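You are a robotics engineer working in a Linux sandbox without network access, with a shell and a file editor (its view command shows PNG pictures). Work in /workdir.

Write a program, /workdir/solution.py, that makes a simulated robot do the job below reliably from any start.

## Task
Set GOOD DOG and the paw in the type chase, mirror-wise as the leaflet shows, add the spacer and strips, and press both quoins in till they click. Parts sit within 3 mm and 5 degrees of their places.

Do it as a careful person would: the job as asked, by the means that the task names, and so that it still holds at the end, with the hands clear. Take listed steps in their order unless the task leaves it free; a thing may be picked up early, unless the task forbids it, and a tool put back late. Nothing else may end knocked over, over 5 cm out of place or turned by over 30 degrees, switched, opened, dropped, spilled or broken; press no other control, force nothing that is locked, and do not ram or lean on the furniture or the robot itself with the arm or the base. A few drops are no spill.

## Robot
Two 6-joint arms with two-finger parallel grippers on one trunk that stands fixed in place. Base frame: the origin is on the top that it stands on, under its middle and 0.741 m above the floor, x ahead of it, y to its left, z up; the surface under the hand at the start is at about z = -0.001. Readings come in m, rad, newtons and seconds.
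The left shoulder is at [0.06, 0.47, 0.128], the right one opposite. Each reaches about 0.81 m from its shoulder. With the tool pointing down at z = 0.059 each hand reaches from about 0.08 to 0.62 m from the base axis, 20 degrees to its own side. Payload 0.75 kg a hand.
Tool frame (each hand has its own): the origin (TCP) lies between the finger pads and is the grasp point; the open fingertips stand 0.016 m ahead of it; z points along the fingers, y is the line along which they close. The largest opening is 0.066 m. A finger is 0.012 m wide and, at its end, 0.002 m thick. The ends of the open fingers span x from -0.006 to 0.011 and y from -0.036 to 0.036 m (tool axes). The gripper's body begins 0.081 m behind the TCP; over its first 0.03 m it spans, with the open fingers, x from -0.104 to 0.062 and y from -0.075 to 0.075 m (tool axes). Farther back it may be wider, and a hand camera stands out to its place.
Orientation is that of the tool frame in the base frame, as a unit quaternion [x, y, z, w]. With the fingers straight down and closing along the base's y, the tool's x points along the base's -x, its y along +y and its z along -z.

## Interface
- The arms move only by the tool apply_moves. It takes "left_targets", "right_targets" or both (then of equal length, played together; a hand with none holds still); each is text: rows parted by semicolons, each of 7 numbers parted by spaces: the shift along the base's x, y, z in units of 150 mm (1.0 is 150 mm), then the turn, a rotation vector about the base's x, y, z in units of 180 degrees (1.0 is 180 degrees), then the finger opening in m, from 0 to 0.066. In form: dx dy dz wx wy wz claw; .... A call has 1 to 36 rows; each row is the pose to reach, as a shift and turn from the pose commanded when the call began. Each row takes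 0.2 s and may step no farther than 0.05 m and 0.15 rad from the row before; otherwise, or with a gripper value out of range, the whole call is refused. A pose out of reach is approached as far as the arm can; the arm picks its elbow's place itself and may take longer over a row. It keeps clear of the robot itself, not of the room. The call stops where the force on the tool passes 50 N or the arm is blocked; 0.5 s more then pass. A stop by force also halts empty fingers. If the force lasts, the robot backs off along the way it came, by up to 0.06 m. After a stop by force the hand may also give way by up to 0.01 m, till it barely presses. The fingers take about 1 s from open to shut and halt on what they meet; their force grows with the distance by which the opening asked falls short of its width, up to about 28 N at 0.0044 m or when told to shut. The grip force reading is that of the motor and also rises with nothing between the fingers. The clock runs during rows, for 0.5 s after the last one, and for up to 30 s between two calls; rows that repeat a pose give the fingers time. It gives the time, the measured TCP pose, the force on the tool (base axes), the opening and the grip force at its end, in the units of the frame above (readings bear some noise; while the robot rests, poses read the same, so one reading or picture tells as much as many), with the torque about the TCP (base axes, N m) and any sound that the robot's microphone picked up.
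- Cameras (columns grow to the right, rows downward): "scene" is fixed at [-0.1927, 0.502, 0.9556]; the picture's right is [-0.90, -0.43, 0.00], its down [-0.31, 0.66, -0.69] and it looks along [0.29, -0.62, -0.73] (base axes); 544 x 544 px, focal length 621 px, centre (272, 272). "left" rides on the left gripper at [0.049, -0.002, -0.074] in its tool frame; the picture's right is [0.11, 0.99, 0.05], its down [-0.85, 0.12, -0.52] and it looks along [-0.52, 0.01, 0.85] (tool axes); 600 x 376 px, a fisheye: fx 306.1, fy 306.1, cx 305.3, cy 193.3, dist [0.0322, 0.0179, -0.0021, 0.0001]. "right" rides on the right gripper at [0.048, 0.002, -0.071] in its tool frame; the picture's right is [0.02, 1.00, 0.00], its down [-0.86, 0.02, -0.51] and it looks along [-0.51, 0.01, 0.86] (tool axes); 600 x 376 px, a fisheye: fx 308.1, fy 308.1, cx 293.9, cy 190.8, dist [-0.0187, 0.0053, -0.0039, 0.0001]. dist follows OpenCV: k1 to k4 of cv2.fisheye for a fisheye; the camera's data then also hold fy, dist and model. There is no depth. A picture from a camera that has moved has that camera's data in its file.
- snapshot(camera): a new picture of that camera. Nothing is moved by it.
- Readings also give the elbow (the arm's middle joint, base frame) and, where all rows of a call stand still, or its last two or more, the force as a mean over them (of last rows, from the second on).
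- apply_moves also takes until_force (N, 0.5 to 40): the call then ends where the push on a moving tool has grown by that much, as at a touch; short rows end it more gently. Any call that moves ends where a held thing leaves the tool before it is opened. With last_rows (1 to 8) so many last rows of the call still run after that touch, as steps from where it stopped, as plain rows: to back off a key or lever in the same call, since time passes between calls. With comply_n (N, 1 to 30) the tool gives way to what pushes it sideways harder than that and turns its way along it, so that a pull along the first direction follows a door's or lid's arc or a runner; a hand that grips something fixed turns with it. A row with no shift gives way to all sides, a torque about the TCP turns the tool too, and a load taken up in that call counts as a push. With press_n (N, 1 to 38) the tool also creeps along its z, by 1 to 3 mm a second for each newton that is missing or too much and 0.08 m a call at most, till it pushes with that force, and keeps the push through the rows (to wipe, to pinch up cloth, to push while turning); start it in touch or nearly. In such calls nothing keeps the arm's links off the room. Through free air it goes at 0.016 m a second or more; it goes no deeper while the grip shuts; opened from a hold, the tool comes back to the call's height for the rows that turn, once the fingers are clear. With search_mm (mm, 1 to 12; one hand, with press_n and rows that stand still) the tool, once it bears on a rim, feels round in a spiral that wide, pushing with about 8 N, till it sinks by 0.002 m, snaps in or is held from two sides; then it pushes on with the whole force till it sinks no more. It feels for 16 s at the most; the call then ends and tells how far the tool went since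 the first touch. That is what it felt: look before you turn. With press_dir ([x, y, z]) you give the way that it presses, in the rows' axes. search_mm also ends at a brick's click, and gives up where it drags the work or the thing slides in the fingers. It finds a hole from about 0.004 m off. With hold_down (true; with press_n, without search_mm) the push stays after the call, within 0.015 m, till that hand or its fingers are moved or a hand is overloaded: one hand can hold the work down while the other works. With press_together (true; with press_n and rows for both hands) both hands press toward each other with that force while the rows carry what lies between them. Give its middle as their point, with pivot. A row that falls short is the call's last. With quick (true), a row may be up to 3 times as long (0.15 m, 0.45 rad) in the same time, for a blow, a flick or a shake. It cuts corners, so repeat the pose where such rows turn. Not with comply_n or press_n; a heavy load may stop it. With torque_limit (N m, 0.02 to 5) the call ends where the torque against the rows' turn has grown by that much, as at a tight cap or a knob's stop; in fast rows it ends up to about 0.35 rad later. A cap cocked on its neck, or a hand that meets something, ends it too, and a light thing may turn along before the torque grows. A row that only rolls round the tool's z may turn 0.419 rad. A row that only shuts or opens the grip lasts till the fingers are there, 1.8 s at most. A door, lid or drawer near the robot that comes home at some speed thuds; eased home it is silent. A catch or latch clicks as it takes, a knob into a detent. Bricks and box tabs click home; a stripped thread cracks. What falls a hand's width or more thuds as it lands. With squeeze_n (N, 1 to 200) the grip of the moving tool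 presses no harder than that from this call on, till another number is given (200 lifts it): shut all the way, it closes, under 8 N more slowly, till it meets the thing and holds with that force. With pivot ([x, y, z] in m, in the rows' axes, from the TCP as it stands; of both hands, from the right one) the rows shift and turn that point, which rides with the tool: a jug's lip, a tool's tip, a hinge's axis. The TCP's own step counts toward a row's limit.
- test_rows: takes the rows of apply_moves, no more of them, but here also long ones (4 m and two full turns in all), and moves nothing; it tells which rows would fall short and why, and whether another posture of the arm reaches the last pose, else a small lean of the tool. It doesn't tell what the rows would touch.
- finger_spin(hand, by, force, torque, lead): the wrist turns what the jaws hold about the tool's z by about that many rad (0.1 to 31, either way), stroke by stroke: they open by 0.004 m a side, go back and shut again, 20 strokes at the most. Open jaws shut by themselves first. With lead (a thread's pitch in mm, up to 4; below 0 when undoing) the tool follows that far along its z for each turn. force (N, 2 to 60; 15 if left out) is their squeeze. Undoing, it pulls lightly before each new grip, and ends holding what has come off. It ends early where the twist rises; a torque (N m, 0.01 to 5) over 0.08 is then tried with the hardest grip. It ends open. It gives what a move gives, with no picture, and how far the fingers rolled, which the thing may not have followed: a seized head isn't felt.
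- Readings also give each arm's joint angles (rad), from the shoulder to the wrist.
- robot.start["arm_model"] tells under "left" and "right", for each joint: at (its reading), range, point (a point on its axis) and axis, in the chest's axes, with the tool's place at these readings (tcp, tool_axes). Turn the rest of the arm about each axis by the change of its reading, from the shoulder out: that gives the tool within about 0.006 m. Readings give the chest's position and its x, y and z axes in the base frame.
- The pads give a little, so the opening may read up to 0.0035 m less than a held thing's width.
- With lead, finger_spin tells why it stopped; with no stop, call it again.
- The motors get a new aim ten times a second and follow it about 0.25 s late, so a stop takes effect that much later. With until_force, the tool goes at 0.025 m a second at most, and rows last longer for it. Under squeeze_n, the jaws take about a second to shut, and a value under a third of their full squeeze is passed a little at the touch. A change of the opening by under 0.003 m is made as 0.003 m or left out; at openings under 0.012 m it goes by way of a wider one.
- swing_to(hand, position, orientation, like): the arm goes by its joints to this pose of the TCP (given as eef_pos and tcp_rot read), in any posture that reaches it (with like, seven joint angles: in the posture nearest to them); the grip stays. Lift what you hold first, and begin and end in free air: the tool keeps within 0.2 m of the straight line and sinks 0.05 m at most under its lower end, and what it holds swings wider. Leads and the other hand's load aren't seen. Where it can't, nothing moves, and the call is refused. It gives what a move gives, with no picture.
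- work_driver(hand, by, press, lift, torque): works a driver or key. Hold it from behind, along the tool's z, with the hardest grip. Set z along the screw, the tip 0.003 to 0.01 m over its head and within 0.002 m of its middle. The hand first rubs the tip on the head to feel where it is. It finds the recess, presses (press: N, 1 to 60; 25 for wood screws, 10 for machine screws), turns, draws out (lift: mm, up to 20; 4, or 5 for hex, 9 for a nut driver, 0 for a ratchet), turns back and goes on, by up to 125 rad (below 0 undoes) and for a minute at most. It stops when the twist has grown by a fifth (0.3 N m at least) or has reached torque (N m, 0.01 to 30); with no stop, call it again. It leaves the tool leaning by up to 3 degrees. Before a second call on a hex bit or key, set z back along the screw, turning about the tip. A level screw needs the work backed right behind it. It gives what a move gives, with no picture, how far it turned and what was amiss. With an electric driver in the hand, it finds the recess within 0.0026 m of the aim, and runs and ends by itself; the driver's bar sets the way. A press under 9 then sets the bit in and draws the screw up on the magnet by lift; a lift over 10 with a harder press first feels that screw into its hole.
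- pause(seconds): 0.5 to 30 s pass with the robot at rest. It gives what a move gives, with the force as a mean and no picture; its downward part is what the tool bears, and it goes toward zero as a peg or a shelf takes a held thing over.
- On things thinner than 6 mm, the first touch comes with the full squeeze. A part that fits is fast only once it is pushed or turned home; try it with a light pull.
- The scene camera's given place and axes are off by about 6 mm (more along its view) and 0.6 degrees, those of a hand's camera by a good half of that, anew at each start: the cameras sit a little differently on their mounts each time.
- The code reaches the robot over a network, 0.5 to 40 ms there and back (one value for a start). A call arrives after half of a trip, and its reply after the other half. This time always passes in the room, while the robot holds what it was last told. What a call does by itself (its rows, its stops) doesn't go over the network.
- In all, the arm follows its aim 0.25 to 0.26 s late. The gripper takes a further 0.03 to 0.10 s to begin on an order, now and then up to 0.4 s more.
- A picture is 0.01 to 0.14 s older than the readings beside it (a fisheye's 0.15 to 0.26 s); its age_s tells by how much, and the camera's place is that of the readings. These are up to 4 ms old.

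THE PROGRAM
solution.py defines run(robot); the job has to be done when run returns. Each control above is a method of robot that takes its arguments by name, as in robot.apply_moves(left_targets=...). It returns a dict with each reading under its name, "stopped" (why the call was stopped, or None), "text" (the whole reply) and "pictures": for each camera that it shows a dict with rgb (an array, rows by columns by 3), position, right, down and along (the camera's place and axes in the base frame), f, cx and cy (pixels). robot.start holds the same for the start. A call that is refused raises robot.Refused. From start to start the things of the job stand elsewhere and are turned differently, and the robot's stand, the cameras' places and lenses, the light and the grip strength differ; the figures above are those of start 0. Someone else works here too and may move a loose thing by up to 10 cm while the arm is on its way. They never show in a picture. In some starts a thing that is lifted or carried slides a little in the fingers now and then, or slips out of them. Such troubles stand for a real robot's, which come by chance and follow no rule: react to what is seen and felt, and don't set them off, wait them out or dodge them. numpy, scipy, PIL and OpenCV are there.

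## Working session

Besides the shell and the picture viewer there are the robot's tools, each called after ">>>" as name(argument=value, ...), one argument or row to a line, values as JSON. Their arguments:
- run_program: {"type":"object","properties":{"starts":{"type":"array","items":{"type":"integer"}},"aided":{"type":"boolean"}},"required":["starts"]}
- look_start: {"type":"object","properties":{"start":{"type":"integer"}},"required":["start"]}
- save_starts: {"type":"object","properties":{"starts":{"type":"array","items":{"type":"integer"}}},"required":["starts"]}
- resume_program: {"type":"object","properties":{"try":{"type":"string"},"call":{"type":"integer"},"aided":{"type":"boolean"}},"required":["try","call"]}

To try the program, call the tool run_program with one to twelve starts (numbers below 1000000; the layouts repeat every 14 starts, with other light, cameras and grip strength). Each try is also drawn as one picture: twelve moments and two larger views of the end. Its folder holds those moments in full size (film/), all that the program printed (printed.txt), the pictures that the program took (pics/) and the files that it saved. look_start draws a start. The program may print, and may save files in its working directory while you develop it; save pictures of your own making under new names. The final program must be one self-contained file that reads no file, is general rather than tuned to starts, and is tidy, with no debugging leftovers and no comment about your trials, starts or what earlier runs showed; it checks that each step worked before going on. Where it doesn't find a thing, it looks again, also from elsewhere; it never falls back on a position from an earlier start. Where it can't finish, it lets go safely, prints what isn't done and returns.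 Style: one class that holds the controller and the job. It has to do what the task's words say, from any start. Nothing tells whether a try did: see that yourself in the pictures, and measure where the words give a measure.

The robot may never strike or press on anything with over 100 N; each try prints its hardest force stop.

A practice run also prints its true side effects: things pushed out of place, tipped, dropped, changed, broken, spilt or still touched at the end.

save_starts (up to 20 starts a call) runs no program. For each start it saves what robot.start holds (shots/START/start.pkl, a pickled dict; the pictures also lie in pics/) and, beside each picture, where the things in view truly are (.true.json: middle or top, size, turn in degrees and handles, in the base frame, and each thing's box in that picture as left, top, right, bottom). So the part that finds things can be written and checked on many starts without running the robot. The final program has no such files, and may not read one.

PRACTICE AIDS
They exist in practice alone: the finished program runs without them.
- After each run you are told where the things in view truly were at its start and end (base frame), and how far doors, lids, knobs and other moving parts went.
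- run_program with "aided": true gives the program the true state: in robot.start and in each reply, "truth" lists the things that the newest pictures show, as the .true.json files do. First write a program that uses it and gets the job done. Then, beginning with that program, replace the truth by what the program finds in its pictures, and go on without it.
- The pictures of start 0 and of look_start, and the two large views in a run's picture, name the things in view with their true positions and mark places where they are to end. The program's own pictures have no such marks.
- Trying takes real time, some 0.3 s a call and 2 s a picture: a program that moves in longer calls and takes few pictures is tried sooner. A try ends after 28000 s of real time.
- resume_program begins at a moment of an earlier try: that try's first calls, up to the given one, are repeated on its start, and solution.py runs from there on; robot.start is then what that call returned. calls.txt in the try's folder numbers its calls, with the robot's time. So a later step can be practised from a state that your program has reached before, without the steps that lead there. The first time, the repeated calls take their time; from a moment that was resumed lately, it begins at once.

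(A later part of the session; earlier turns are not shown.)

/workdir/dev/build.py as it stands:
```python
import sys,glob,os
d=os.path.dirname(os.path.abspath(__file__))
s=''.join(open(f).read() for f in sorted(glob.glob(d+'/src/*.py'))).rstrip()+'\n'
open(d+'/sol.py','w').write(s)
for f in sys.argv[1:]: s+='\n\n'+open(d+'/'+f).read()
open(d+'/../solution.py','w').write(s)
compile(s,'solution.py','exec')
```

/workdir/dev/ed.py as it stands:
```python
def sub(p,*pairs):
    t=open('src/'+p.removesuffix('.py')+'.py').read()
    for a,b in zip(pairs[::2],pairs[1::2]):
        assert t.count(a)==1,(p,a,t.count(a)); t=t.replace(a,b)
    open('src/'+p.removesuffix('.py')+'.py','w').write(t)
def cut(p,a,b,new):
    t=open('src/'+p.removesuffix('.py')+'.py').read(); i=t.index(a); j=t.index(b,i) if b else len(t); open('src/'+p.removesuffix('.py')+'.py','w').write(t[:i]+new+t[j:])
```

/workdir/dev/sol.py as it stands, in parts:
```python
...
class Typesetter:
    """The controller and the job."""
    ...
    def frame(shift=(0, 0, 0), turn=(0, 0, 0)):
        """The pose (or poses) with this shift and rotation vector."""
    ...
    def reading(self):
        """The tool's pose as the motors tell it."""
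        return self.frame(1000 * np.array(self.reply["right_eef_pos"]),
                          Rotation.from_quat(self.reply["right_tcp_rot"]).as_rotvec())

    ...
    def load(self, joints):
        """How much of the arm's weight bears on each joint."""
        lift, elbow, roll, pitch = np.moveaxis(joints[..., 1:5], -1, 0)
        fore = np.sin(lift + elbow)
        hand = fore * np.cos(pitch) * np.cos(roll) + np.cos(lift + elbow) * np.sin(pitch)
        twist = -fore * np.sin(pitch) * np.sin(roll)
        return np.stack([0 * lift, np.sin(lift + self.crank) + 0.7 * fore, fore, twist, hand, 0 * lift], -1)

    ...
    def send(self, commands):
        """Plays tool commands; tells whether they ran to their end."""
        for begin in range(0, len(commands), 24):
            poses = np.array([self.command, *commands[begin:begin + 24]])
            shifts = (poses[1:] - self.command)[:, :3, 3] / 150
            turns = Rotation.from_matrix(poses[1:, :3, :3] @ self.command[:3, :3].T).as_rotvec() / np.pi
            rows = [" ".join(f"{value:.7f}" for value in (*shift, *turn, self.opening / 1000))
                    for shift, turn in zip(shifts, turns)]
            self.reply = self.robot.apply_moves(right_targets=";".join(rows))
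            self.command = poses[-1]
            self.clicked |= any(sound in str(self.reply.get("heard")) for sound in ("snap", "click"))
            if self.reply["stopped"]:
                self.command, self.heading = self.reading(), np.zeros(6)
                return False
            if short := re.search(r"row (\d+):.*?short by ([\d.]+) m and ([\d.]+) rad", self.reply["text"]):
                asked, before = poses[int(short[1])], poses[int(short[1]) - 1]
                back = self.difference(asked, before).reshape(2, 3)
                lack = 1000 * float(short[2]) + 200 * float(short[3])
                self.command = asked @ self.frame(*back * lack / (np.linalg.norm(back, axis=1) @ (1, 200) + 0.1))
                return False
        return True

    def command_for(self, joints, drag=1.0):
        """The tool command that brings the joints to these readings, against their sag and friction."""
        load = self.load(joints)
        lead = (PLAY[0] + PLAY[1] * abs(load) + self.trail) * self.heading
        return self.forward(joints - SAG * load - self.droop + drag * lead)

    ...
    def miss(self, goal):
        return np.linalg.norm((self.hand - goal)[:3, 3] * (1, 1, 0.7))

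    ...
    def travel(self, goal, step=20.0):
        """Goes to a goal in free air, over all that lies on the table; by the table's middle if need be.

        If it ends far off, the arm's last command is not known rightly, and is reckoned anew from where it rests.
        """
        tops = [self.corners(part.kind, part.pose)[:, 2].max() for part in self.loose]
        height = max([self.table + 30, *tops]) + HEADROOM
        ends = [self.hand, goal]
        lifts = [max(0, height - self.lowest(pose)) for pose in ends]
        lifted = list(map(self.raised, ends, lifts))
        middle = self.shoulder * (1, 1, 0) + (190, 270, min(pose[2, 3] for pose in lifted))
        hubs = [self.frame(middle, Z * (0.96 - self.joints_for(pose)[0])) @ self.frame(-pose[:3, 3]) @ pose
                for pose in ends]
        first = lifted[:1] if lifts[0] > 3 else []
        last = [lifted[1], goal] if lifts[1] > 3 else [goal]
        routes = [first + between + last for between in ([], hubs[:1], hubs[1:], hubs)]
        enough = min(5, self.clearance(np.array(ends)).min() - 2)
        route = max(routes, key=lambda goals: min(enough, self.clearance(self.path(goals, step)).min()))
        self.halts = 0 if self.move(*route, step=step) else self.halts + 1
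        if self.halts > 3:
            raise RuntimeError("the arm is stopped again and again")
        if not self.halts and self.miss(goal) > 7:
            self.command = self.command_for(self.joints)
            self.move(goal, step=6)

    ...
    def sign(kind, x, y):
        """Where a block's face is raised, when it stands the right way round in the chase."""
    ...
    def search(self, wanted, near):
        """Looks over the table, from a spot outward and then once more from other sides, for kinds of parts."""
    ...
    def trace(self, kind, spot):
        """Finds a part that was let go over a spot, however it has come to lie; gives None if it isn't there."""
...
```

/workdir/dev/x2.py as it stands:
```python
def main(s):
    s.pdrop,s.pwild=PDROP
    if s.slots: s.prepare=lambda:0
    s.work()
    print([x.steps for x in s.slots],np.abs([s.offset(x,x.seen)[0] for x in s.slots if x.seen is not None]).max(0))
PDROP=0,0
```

View /workdir/v/a.png

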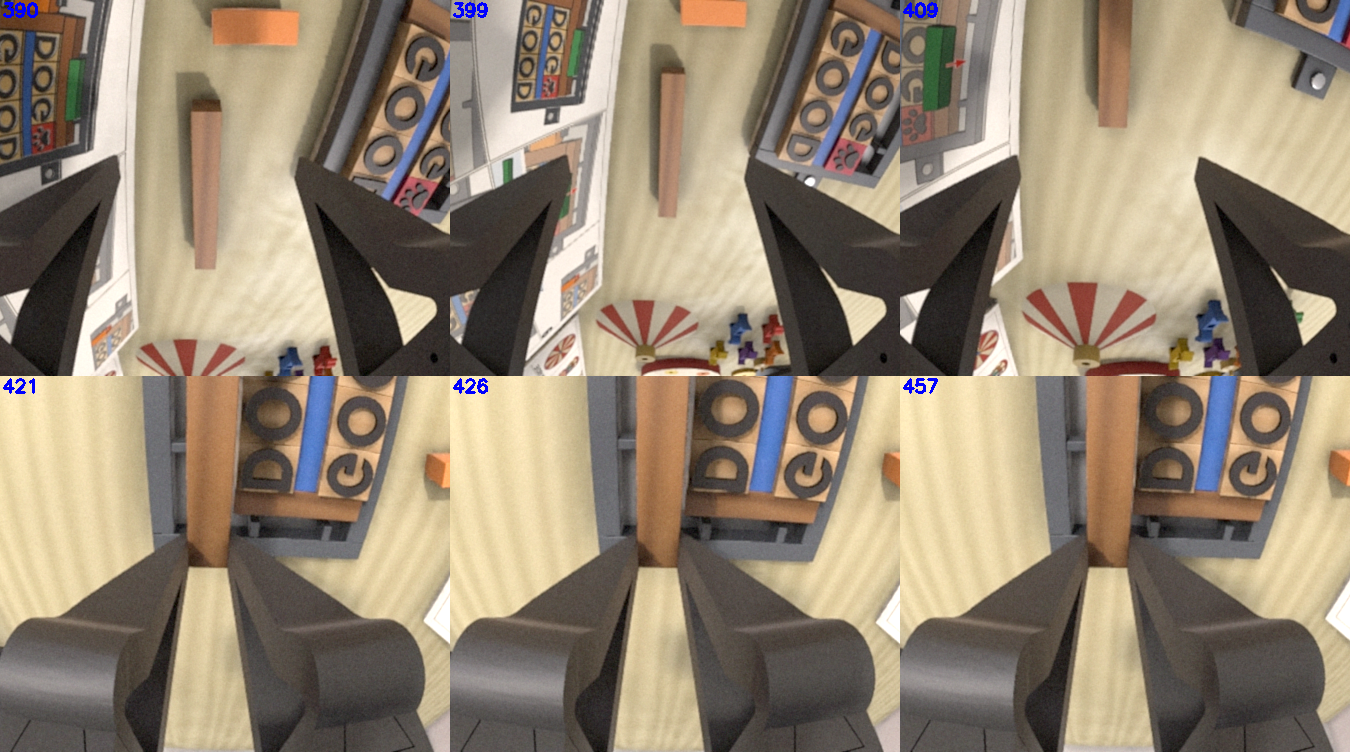

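View /workdir/v/b.png

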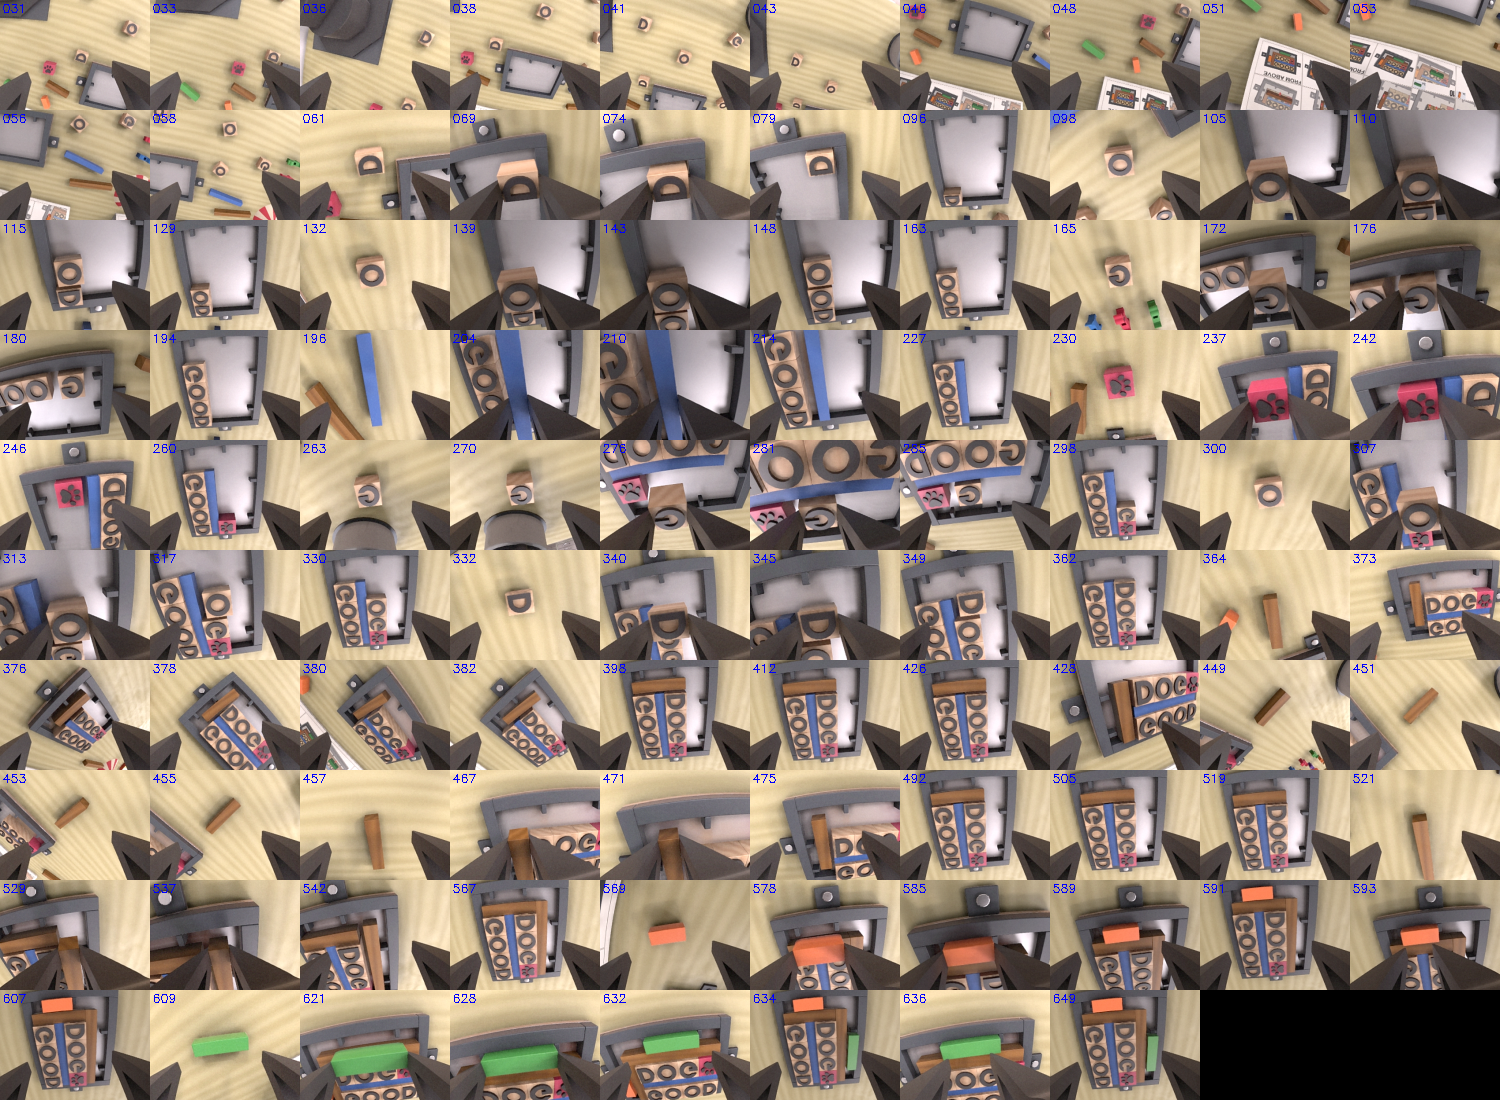

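```bash
cd /workdir/dev; python3 build.py hook.py x2.py; cat x2.py | tail -1
```

```text
PDROP=0,0
```

>>> run_program(
  starts=[70004,182012],
  aided=true,
)

```text
start 70004: the program ran to its end; ended at 814 s after 428 calls; force stops 0; side effects: none; picture: runs/037_start70004/film.png
truly, at the start (base frame, m): letter d block middle [0.059, -0.306, 0.005], turned -90.0 degrees; letter o block middle [0.154, -0.132, 0.005], turned 26.0 degrees; letter o block middle [0.257, -0.285, 0.005], turned 94.0 degrees; letter g block middle [0.141, -0.057, 0.005], turned -57.0 degrees; paw type block middle [0.18, -0.225, 0.005], turned 58.0 degrees; letter g block middle [0.203, -0.02, 0.005], turned 164.0 degrees; letter o block middle [0.317, -0.033, 0.005], turned -82.0 degrees; letter d block middle [0.192, -0.402, 0.005], turned 19.0 degrees; blue line spacer middle [0.406, 0.056, 0.002], turned -98.0 degrees; short wooden strip middle [0.323, -0.294, 0.002], turned -93.0 degrees; long wooden strip middle [0.419, -0.076, 0.002], turned -83.0 degrees; short quoin middle [0.412, -0.171, 0.004], turned -80.0 degrees; long quoin middle [0.336, -0.407, 0.004], turned -65.0 degrees; blue card dog middle [0.287, 0.164, 0.008], turned 85.0 degrees; red card dog middle [0.239, 0.162, 0.008], turned -88.0 degrees; green card dog middle [0.191, 0.163, 0.008], turned -88.0 degrees
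truly, at the end (base frame, m): letter d block middle [0.3, -0.178, 0.011], turned -92.0 degrees; letter o block middle [0.301, -0.155, 0.011], turned 88.0 degrees; letter o block middle [0.338, -0.154, 0.011], turned 88.0 degrees; letter g block middle [0.301, -0.13, 0.011], turned -92.0 degrees; paw type block middle [0.302, -0.105, 0.011], turned -92.0 degrees; letter g block middle [0.337, -0.178, 0.011], turned -92.0 degrees; letter o block middle [0.339, -0.128, 0.011], turned -92.0 degrees; letter d block middle [0.339, -0.105, 0.011], turned -92.0 degrees; blue line spacer middle [0.32, -0.141, 0.008], turned -92.0 degrees; short wooden strip middle [0.318, -0.196, 0.008], turned -2.0 degrees; long wooden strip middle [0.281, -0.147, 0.008], turned -92.0 degrees; short quoin middle [0.317, -0.211, 0.01], turned -91.0 degrees; long quoin middle [0.266, -0.143, 0.01], turned -91.0 degrees; carousel deck middle [0.319, 0.384, 0.089], turned -92.0 degrees; leaflet middle [0.593, 0.377, 0.121], turned -92.0 degrees; yellow card dog middle [0.29, 0.248, 0.008], turned -95.0 degrees
The forme is set and both quoins have clicked.
[2, 2, 2, 2, 2, 2, 2, 2, 2, 2, 2, 2, 2] [1.28 0.49 0.  ]
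real 739 cpu 36 looks 92

start 182012: the program ran to its end; ended at 860 s after 449 calls; force stops 0; side effects: none; picture: runs/037_start182012/film.png
truly, at the start (base frame, m): letter d block middle [0.083, -0.274, 0.01], turned -104.0 degrees; letter o block middle [0.27, -0.026, 0.01], turned -34.0 degrees; letter o block middle [0.148, -0.174, 0.01], turned 78.0 degrees; letter g block middle [0.079, -0.064, 0.01], turned -116.0 degrees; paw type block middle [0.28, -0.341, 0.01], turned 86.0 degrees; letter g block middle [0.239, 0.077, 0.01], turned 166.0 degrees; letter o block middle [0.172, -0.021, 0.01], turned -73.0 degrees; letter d block middle [0.236, -0.268, 0.01], turned -8.0 degrees; blue line spacer middle [0.357, 0.003, 0.007], turned -108.0 degrees; short wooden strip middle [0.338, -0.315, 0.007], turned -112.0 degrees; long wooden strip middle [0.416, 0.034, 0.007], turned -89.0 degrees; short quoin middle [0.388, -0.345, 0.01], turned -70.0 degrees; long quoin middle [0.361, -0.452, 0.01], turned -123.0 degrees; red card dog middle [0.265, 0.154, 0.012], turned -91.0 degrees; blue card dog middle [0.313, 0.153, 0.012], turned 82.0 degrees; green card dog middle [0.217, 0.158, 0.012], turned -91.0 degrees
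truly, at the end (base frame, m): letter d block middle [0.306, -0.19, 0.017], turned -95.0 degrees; letter o block middle [0.35, -0.139, 0.017], turned -95.0 degrees; letter o block middle [0.348, -0.166, 0.017], turned 85.0 degrees; letter g block middle [0.31, -0.139, 0.017], turned -95.0 degrees; paw type block middle [0.313, -0.113, 0.017], turned -95.0 degrees; letter g block middle [0.346, -0.192, 0.017], turned -95.0 degrees; letter o block middle [0.308, -0.165, 0.017], turned -95.0 degrees; letter d block middle [0.353, -0.114, 0.017], turned -95.0 degrees; blue line spacer middle [0.329, -0.152, 0.013], turned -95.0 degrees; short wooden strip middle [0.324, -0.211, 0.013], turned 175.0 degrees; long wooden strip middle [0.288, -0.156, 0.013], turned -95.0 degrees; short quoin middle [0.323, -0.227, 0.016], turned -95.0 degrees; long quoin middle [0.273, -0.151, 0.016], turned -95.0 degrees; carousel pole middle [0.282, 0.528, 0.058], turned -95.0 degrees; carousel pole middle [0.247, 0.531, 0.058], turned -95.0 degrees; carousel pole middle [0.285, 0.563, 0.058], turned -95.0 degrees
The forme is set and both quoins have clicked.
[2, 2, 2, 2, 2, 2, 3, 2, 2, 2, 2, 2, 2] [1.26 0.41 0.  ]
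real 780 cpu 36 looks 92
```

```bash
cd /workdir/dev; cp solution_035.py ../solution.py; for s in 70004 182012; do echo "== $s"; python3 tr.py 037_start$s | cut -c1-140; done
```

```text
== 70004

== 182012
229 TEXT ["right hand out of reach, approached as far as the arm can: row 2 (row 2: the arm would meet the robot's
229 mv pick.settle [ 1.5  0.1 10.2] w38.9 FAILED
```

```bash
cd /workdir/dev; cat > gaps.py <<'E'
import glob,sys,re
for d in sorted(sum((glob.glob('/workdir/runs/%s_*'%a) for a in sys.argv[1:]),[])):
    g=[];n=0
    for l in open(d+'/calls.txt'):
        if 'snapshot' in l: g.append(n); n=0
        else: n+=1
    s=''.join('0123456789abcdefghijklmnopqrstuvwxyz'[min(x,35)] for x in g)
    print(d.split('/')[-1].replace('_start','/').ljust(10),re.sub(r'^[123]+','',s))
E
python3 gaps.py 035 036 037
```

```text
035/112007 633c1563b1543c1633e1543c1643b1563b1543b1543b1533b1633b154311b153311a
035/126008 533c1563c1643b1553c1543c1643c1763c1543c1543f1533d1553c153311b1543119
035/14000  673c1533c1533b1843d1833b1633c1753b1533b1553c1533c1733d153311d18331126122a12
035/140009 633c1533c1533b1643c1943b1643d1533b1533b1553b1543b1533b12115431121d1225331122912
035/154010 643c1533c1533b1533b1533b1663e1743b1533b1553b1633e1533e154311a1d1111553118
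035/168011 533c1543b1843bb1763b1543b1633c1753b1533b1533b1553c1733bb12154311d153311c
035/28001  563d1533b1543b1543b1563bb1643c1653b1553c1533b1563c1533b155311615331122812
035/42002  533d1533b1733b1733b1533b1653c1863c1563b1533b1533b1843b15331161533116
035/56003  563c1563b1733b1533c1533c1633c1743d1553c112563b1533b1733b15331121d15331122b
035/70004  663c1633c1563b1733b1533b1643b1533b1533b1533b1533b1711111a444444491111743j16631171673117
035/84005  533d1533b1553b1553c1733b1633c1533b1533b1533b111633b1d1111533b15431171533116
035/98006  76143b1533c11733b1643b1633c1653c1543e1553c1563b1533b1853c16431161543116
036/182012 533c1533b1533c1533b1643b1633c16533b1553b1643b181111ecc1j1111833fcc1773n186311c1b6311b
036/196013 563b1533b1533b1533b1943b1633c1533b1533b1733c1563b1733d15331191563116
037/182012 563c1543b1553b1533b1563b1633c16553b1553b1533b1543b1843b153311b154311d
037/70004  643c1543c1533b1543b1533b1653b1543b1563b1543b1533c1543c15331171533116
```

```bash
cd /workdir/dev; cat > ../solution.py <<'E'
def run(robot):
    def show(r):
        print([l[:200] for l in r["text"].split("\n") if not l.startswith(("time","left","right_","chest","right joints","stops so","hardest"))][:3], r["stopped"], r["right_eef_pos"], r["right_width"])
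    show(robot.start)
    show(robot.apply_moves(right_targets="0 0 0 0 0 0 0;0 0 0 0 0 0 0;0 0 0 0 0 0 0"))
E
sed -n 342,351p ../runs/035_start70004/calls.txt | tr '\n' ';'; echo; sed -n 312,332p ../runs/036_start182012/calls.txt | tr '\n' ';' | sed 's/apply_moves/m/g; s/snapshot/S/g'; echo; for n in 421 426 431 436 457; do python3 -c "
import json,glob; print($n,json.load(open(glob.glob('/workdir/runs/035_start70004/pics/${n}_right*.json')[0]))['position'])"; done
```

```text
342 662.4 s apply_moves;343 662.4 s snapshot;344 665.2 s apply_moves;345 666.9 s apply_moves;346 668.4 s apply_moves;347 670.7 s apply_moves;348 672.0 s apply_moves;349 674.1 s apply_moves;350 676.1 s apply_moves;351 676.1 s snapshot;
312 602.9 s m;313 605.2 s m;314 607.5 s m;315 612.1 s m;316 612.1 s S;317 615.5 s m;318 615.5 s S;319 618.0 s m;320 619.7 s m;321 621.2 s m;322 623.2 s m;323 628.1 s m;324 629.6 s m;325 631.5 s m;326 633.2 s m;327 633.2 s S;328 636.4 s m;329 636.4 s S;330 639.4 s m;331 639.4 s S;332 642.1 s m;
421 [0.2805, -0.1443, 0.1371]
426 [0.2785, -0.1465, 0.1281]
431 [0.2802, -0.1486, 0.1319]
436 [0.279, -0.1451, 0.1288]
457 [0.2807, -0.1437, 0.1311]
```

>>> resume_program(
  try="035_start70004",
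  call=347,
)

```text
start 70004: the program ran to its end; ended at 672 s after 1 calls; force stops 0; side effects: the hand isn't clear of type foot stick; picture: runs/038_start70004/film.png
truly, at the start (base frame, m): letter d block middle [0.059, -0.306, 0.005], turned -90.0 degrees; letter o block middle [0.154, -0.132, 0.005], turned 26.0 degrees; letter o block middle [0.257, -0.285, 0.005], turned 94.0 degrees; letter g block middle [0.141, -0.057, 0.005], turned -57.0 degrees; paw type block middle [0.18, -0.225, 0.005], turned 58.0 degrees; letter g block middle [0.203, -0.02, 0.005], turned 164.0 degrees; letter o block middle [0.317, -0.033, 0.005], turned -82.0 degrees; letter d block middle [0.192, -0.402, 0.005], turned 19.0 degrees; blue line spacer middle [0.406, 0.056, 0.002], turned -98.0 degrees; short wooden strip middle [0.323, -0.294, 0.002], turned -93.0 degrees; long wooden strip middle [0.419, -0.076, 0.002], turned -83.0 degrees; short quoin middle [0.412, -0.171, 0.004], turned -80.0 degrees; long quoin middle [0.336, -0.407, 0.004], turned -65.0 degrees; blue card dog middle [0.287, 0.164, 0.008], turned 85.0 degrees; red card dog middle [0.239, 0.162, 0.008], turned -88.0 degrees; green card dog middle [0.191, 0.163, 0.008], turned -88.0 degrees
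truly, at the end (base frame, m): letter d block middle [0.3, -0.178, 0.011], turned -92.0 degrees; letter o block middle [0.301, -0.155, 0.011], turned 88.0 degrees; letter o block middle [0.338, -0.154, 0.011], turned 88.0 degrees; letter g block middle [0.301, -0.13, 0.011], turned -92.0 degrees; paw type block middle [0.302, -0.105, 0.011], turned -92.0 degrees; letter g block middle [0.337, -0.178, 0.011], turned -92.0 degrees; letter o block middle [0.339, -0.128, 0.011], turned -92.0 degrees; letter d block middle [0.339, -0.105, 0.011], turned -92.0 degrees; blue line spacer middle [0.32, -0.141, 0.008], turned -92.0 degrees; short wooden strip middle [0.318, -0.196, 0.008], turned -2.0 degrees; long wooden strip middle [0.42, -0.078, 0.002], turned -83.0 degrees; short quoin middle [0.412, -0.171, 0.004], turned -80.0 degrees; long quoin middle [0.336, -0.407, 0.004], turned -65.0 degrees; leaflet middle [0.552, -0.104, 0.121], turned -91.0 degrees; blue card dog middle [0.287, 0.164, 0.008], turned 85.0 degrees; striped carousel roof middle [0.404, 0.197, 0.018], turned -92.0 degrees
['stopped in row 8 (right hand): the held thing left the tool; the commanded pose is now the measured one'] stopped in row 8 (right hand): the held thing left the tool; the commanded pose is now the measured one [0.4251, -0.1197, 0.0394] 0.0
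[] None [0.4251, -0.1197, 0.0394] 0.0
```

```bash
cd /workdir/dev; cat > x5.py <<'E'
def run(robot):
    s = Typesetter.__new__(Typesetter)
    s.__dict__.update(shoulder=np.array(SH), links=np.array(LK), crank=CR, robot=robot, reply=robot.start, droop=np.zeros(6), trail=np.zeros(6), opening=30.0, clicked=False)
    s.command = s.reading()
    for d in ((0,0,20),(0,0,40),(0,0,40),(0,0,-30),(-100,0,0),(0,0,30),(0,0,-30)):
        q0 = s.joints
        s.send([s.frame(np.array(d)*u) @ s.command for u in (.2,.4,.6,.8,.95,1,1)])
        s.heading = np.sign(s.joints-q0)*(abs(s.joints-q0)>.002)
        print(d, "read-cmd", (s.reading()-s.command)[:3,3].round(1), "model", (s.reading()-s.command_for(s.joints))[:3,3].round(1))
E
python3 - <<'E' >> x5.py
from off import *
s=load('037_start70004'); print('SH=%s\nLK=%s\nCR=%r'%(s.shoulder.tolist(),s.links.tolist(),float(s.crank)))
print('#',s.droop*1000,s.trail*1000)
E
tail -1 x5.py; python3 build.py x5.py
```

```text
# [-0.78  1.67  0.57 -1.76 -4.1  -5.97] [ 0.48 -0.84  0.37 -0.3   0.5  -0.71]
```

>>> resume_program(
  try="035_start70004",
  call=347,
)

```text
start 70004: the program ran to its end; ended at 684 s after 7 calls; force stops 0; side effects: none; picture: runs/039_start70004/film.png
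truly, at the start (base frame, m): letter d block middle [0.059, -0.306, 0.005], turned -90.0 degrees; letter o block middle [0.154, -0.132, 0.005], turned 26.0 degrees; letter o block middle [0.257, -0.285, 0.005], turned 94.0 degrees; letter g block middle [0.141, -0.057, 0.005], turned -57.0 degrees; paw type block middle [0.18, -0.225, 0.005], turned 58.0 degrees; letter g block middle [0.203, -0.02, 0.005], turned 164.0 degrees; letter o block middle [0.317, -0.033, 0.005], turned -82.0 degrees; letter d block middle [0.192, -0.402, 0.005], turned 19.0 degrees; blue line spacer middle [0.406, 0.056, 0.002], turned -98.0 degrees; short wooden strip middle [0.323, -0.294, 0.002], turned -93.0 degrees; long wooden strip middle [0.419, -0.076, 0.002], turned -83.0 degrees; short quoin middle [0.412, -0.171, 0.004], turned -80.0 degrees; long quoin middle [0.336, -0.407, 0.004], turned -65.0 degrees; blue card dog middle [0.287, 0.164, 0.008], turned 85.0 degrees; red card dog middle [0.239, 0.162, 0.008], turned -88.0 degrees; green card dog middle [0.191, 0.163, 0.008], turned -88.0 degrees
truly, at the end (base frame, m): letter d block middle [0.3, -0.178, 0.011], turned -92.0 degrees; letter o block middle [0.301, -0.155, 0.011], turned 88.0 degrees; letter o block middle [0.338, -0.154, 0.011], turned 88.0 degrees; letter g block middle [0.301, -0.13, 0.011], turned -92.0 degrees; paw type block middle [0.302, -0.105, 0.011], turned -92.0 degrees; letter g block middle [0.337, -0.178, 0.011], turned -92.0 degrees; letter o block middle [0.339, -0.128, 0.011], turned -92.0 degrees; letter d block middle [0.339, -0.105, 0.011], turned -92.0 degrees; blue line spacer middle [0.32, -0.141, 0.008], turned -92.0 degrees; short wooden strip middle [0.318, -0.196, 0.008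], turned -2.0 degrees; long wooden strip middle [0.42, -0.078, 0.002], turned -83.0 degrees; short quoin middle [0.412, -0.171, 0.004], turned -80.0 degrees; long quoin middle [0.336, -0.407, 0.004], turned -65.0 degrees; leaflet middle [0.552, -0.104, 0.121], turned -91.0 degrees; blue card dog middle [0.287, 0.164, 0.008], turned 85.0 degrees; red card dog middle [0.239, 0.162, 0.008], turned -88.0 degrees
(0, 0, 20) read-cmd [ -1.4  -1.5 -10.9] model [ -4.3  -4.1 -21.8]
(0, 0, 40) read-cmd [ -0.5  -0.4 -11.8] model [ -3.1  -2.9 -22. ]
(0, 0, 40) read-cmd [  0.7   0.9 -12.7] model [ -1.7  -1.6 -22.1]
(0, 0, -30) read-cmd [ 1.4  1.6 -3. ] model [ -1.1  -1.  -10.6]
(-100, 0, 0) read-cmd [ 0.9  0.7 -4. ] model [ -0.1  -2.  -13.6]
(0, 0, 30) read-cmd [ 0.2  0.3 -8.1] model [ -1.8  -2.4 -17.4]
(0, 0, -30) read-cmd [1.2 1.3 5.5] model [-0.9 -1.1 -7.8]
```

```bash
cd /workdir/dev; python3 build.py; cmp solution_035.py ../solution.py && echo restored
```

```text
restored
```

```bash
cd /workdir/dev; cat > t.py <<'E'
import glob,re,numpy as np
M=[]
for f in glob.glob('/workdir/runs/03[237]_*/trace.txt'):
    for l in open(f):
        m=re.search(r'mv \S+\.travel \[(.*?)\]',l)
        if m and 'FAILED' not in l: M.append(np.linalg.norm(np.array(m[1].split(),float)*(1,1,.7)))
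M=np.array(M); print(len(M),np.percentile(M,[50,90,99,99.9,100]).round(1),[(t,(M>t).sum()) for t in (3,3.5,4,4.5,5)])
E
python3 t.py
```

```text
2103 [1.  1.9 3.1 5.4 6.5] [(3, np.int64(25)), (3.5, np.int64(9)), (4, np.int64(5)), (4.5, np.int64(4)), (5, np.int64(3))]
```

```bash
cd /workdir/dev; python3 - <<'E'
from ed import *
sub('c_move',"if not self.halts and self.miss(goal) > 7:","if not self.halts and self.miss(goal) > 3.5:")
E
python3 build.py; cp sol.py solution_040.py; diff solution_035.py ../solution.py
```

```text
360c360
<         if not self.halts and self.miss(goal) > 7:
---
>         if not self.halts and self.miss(goal) > 3.5:
```

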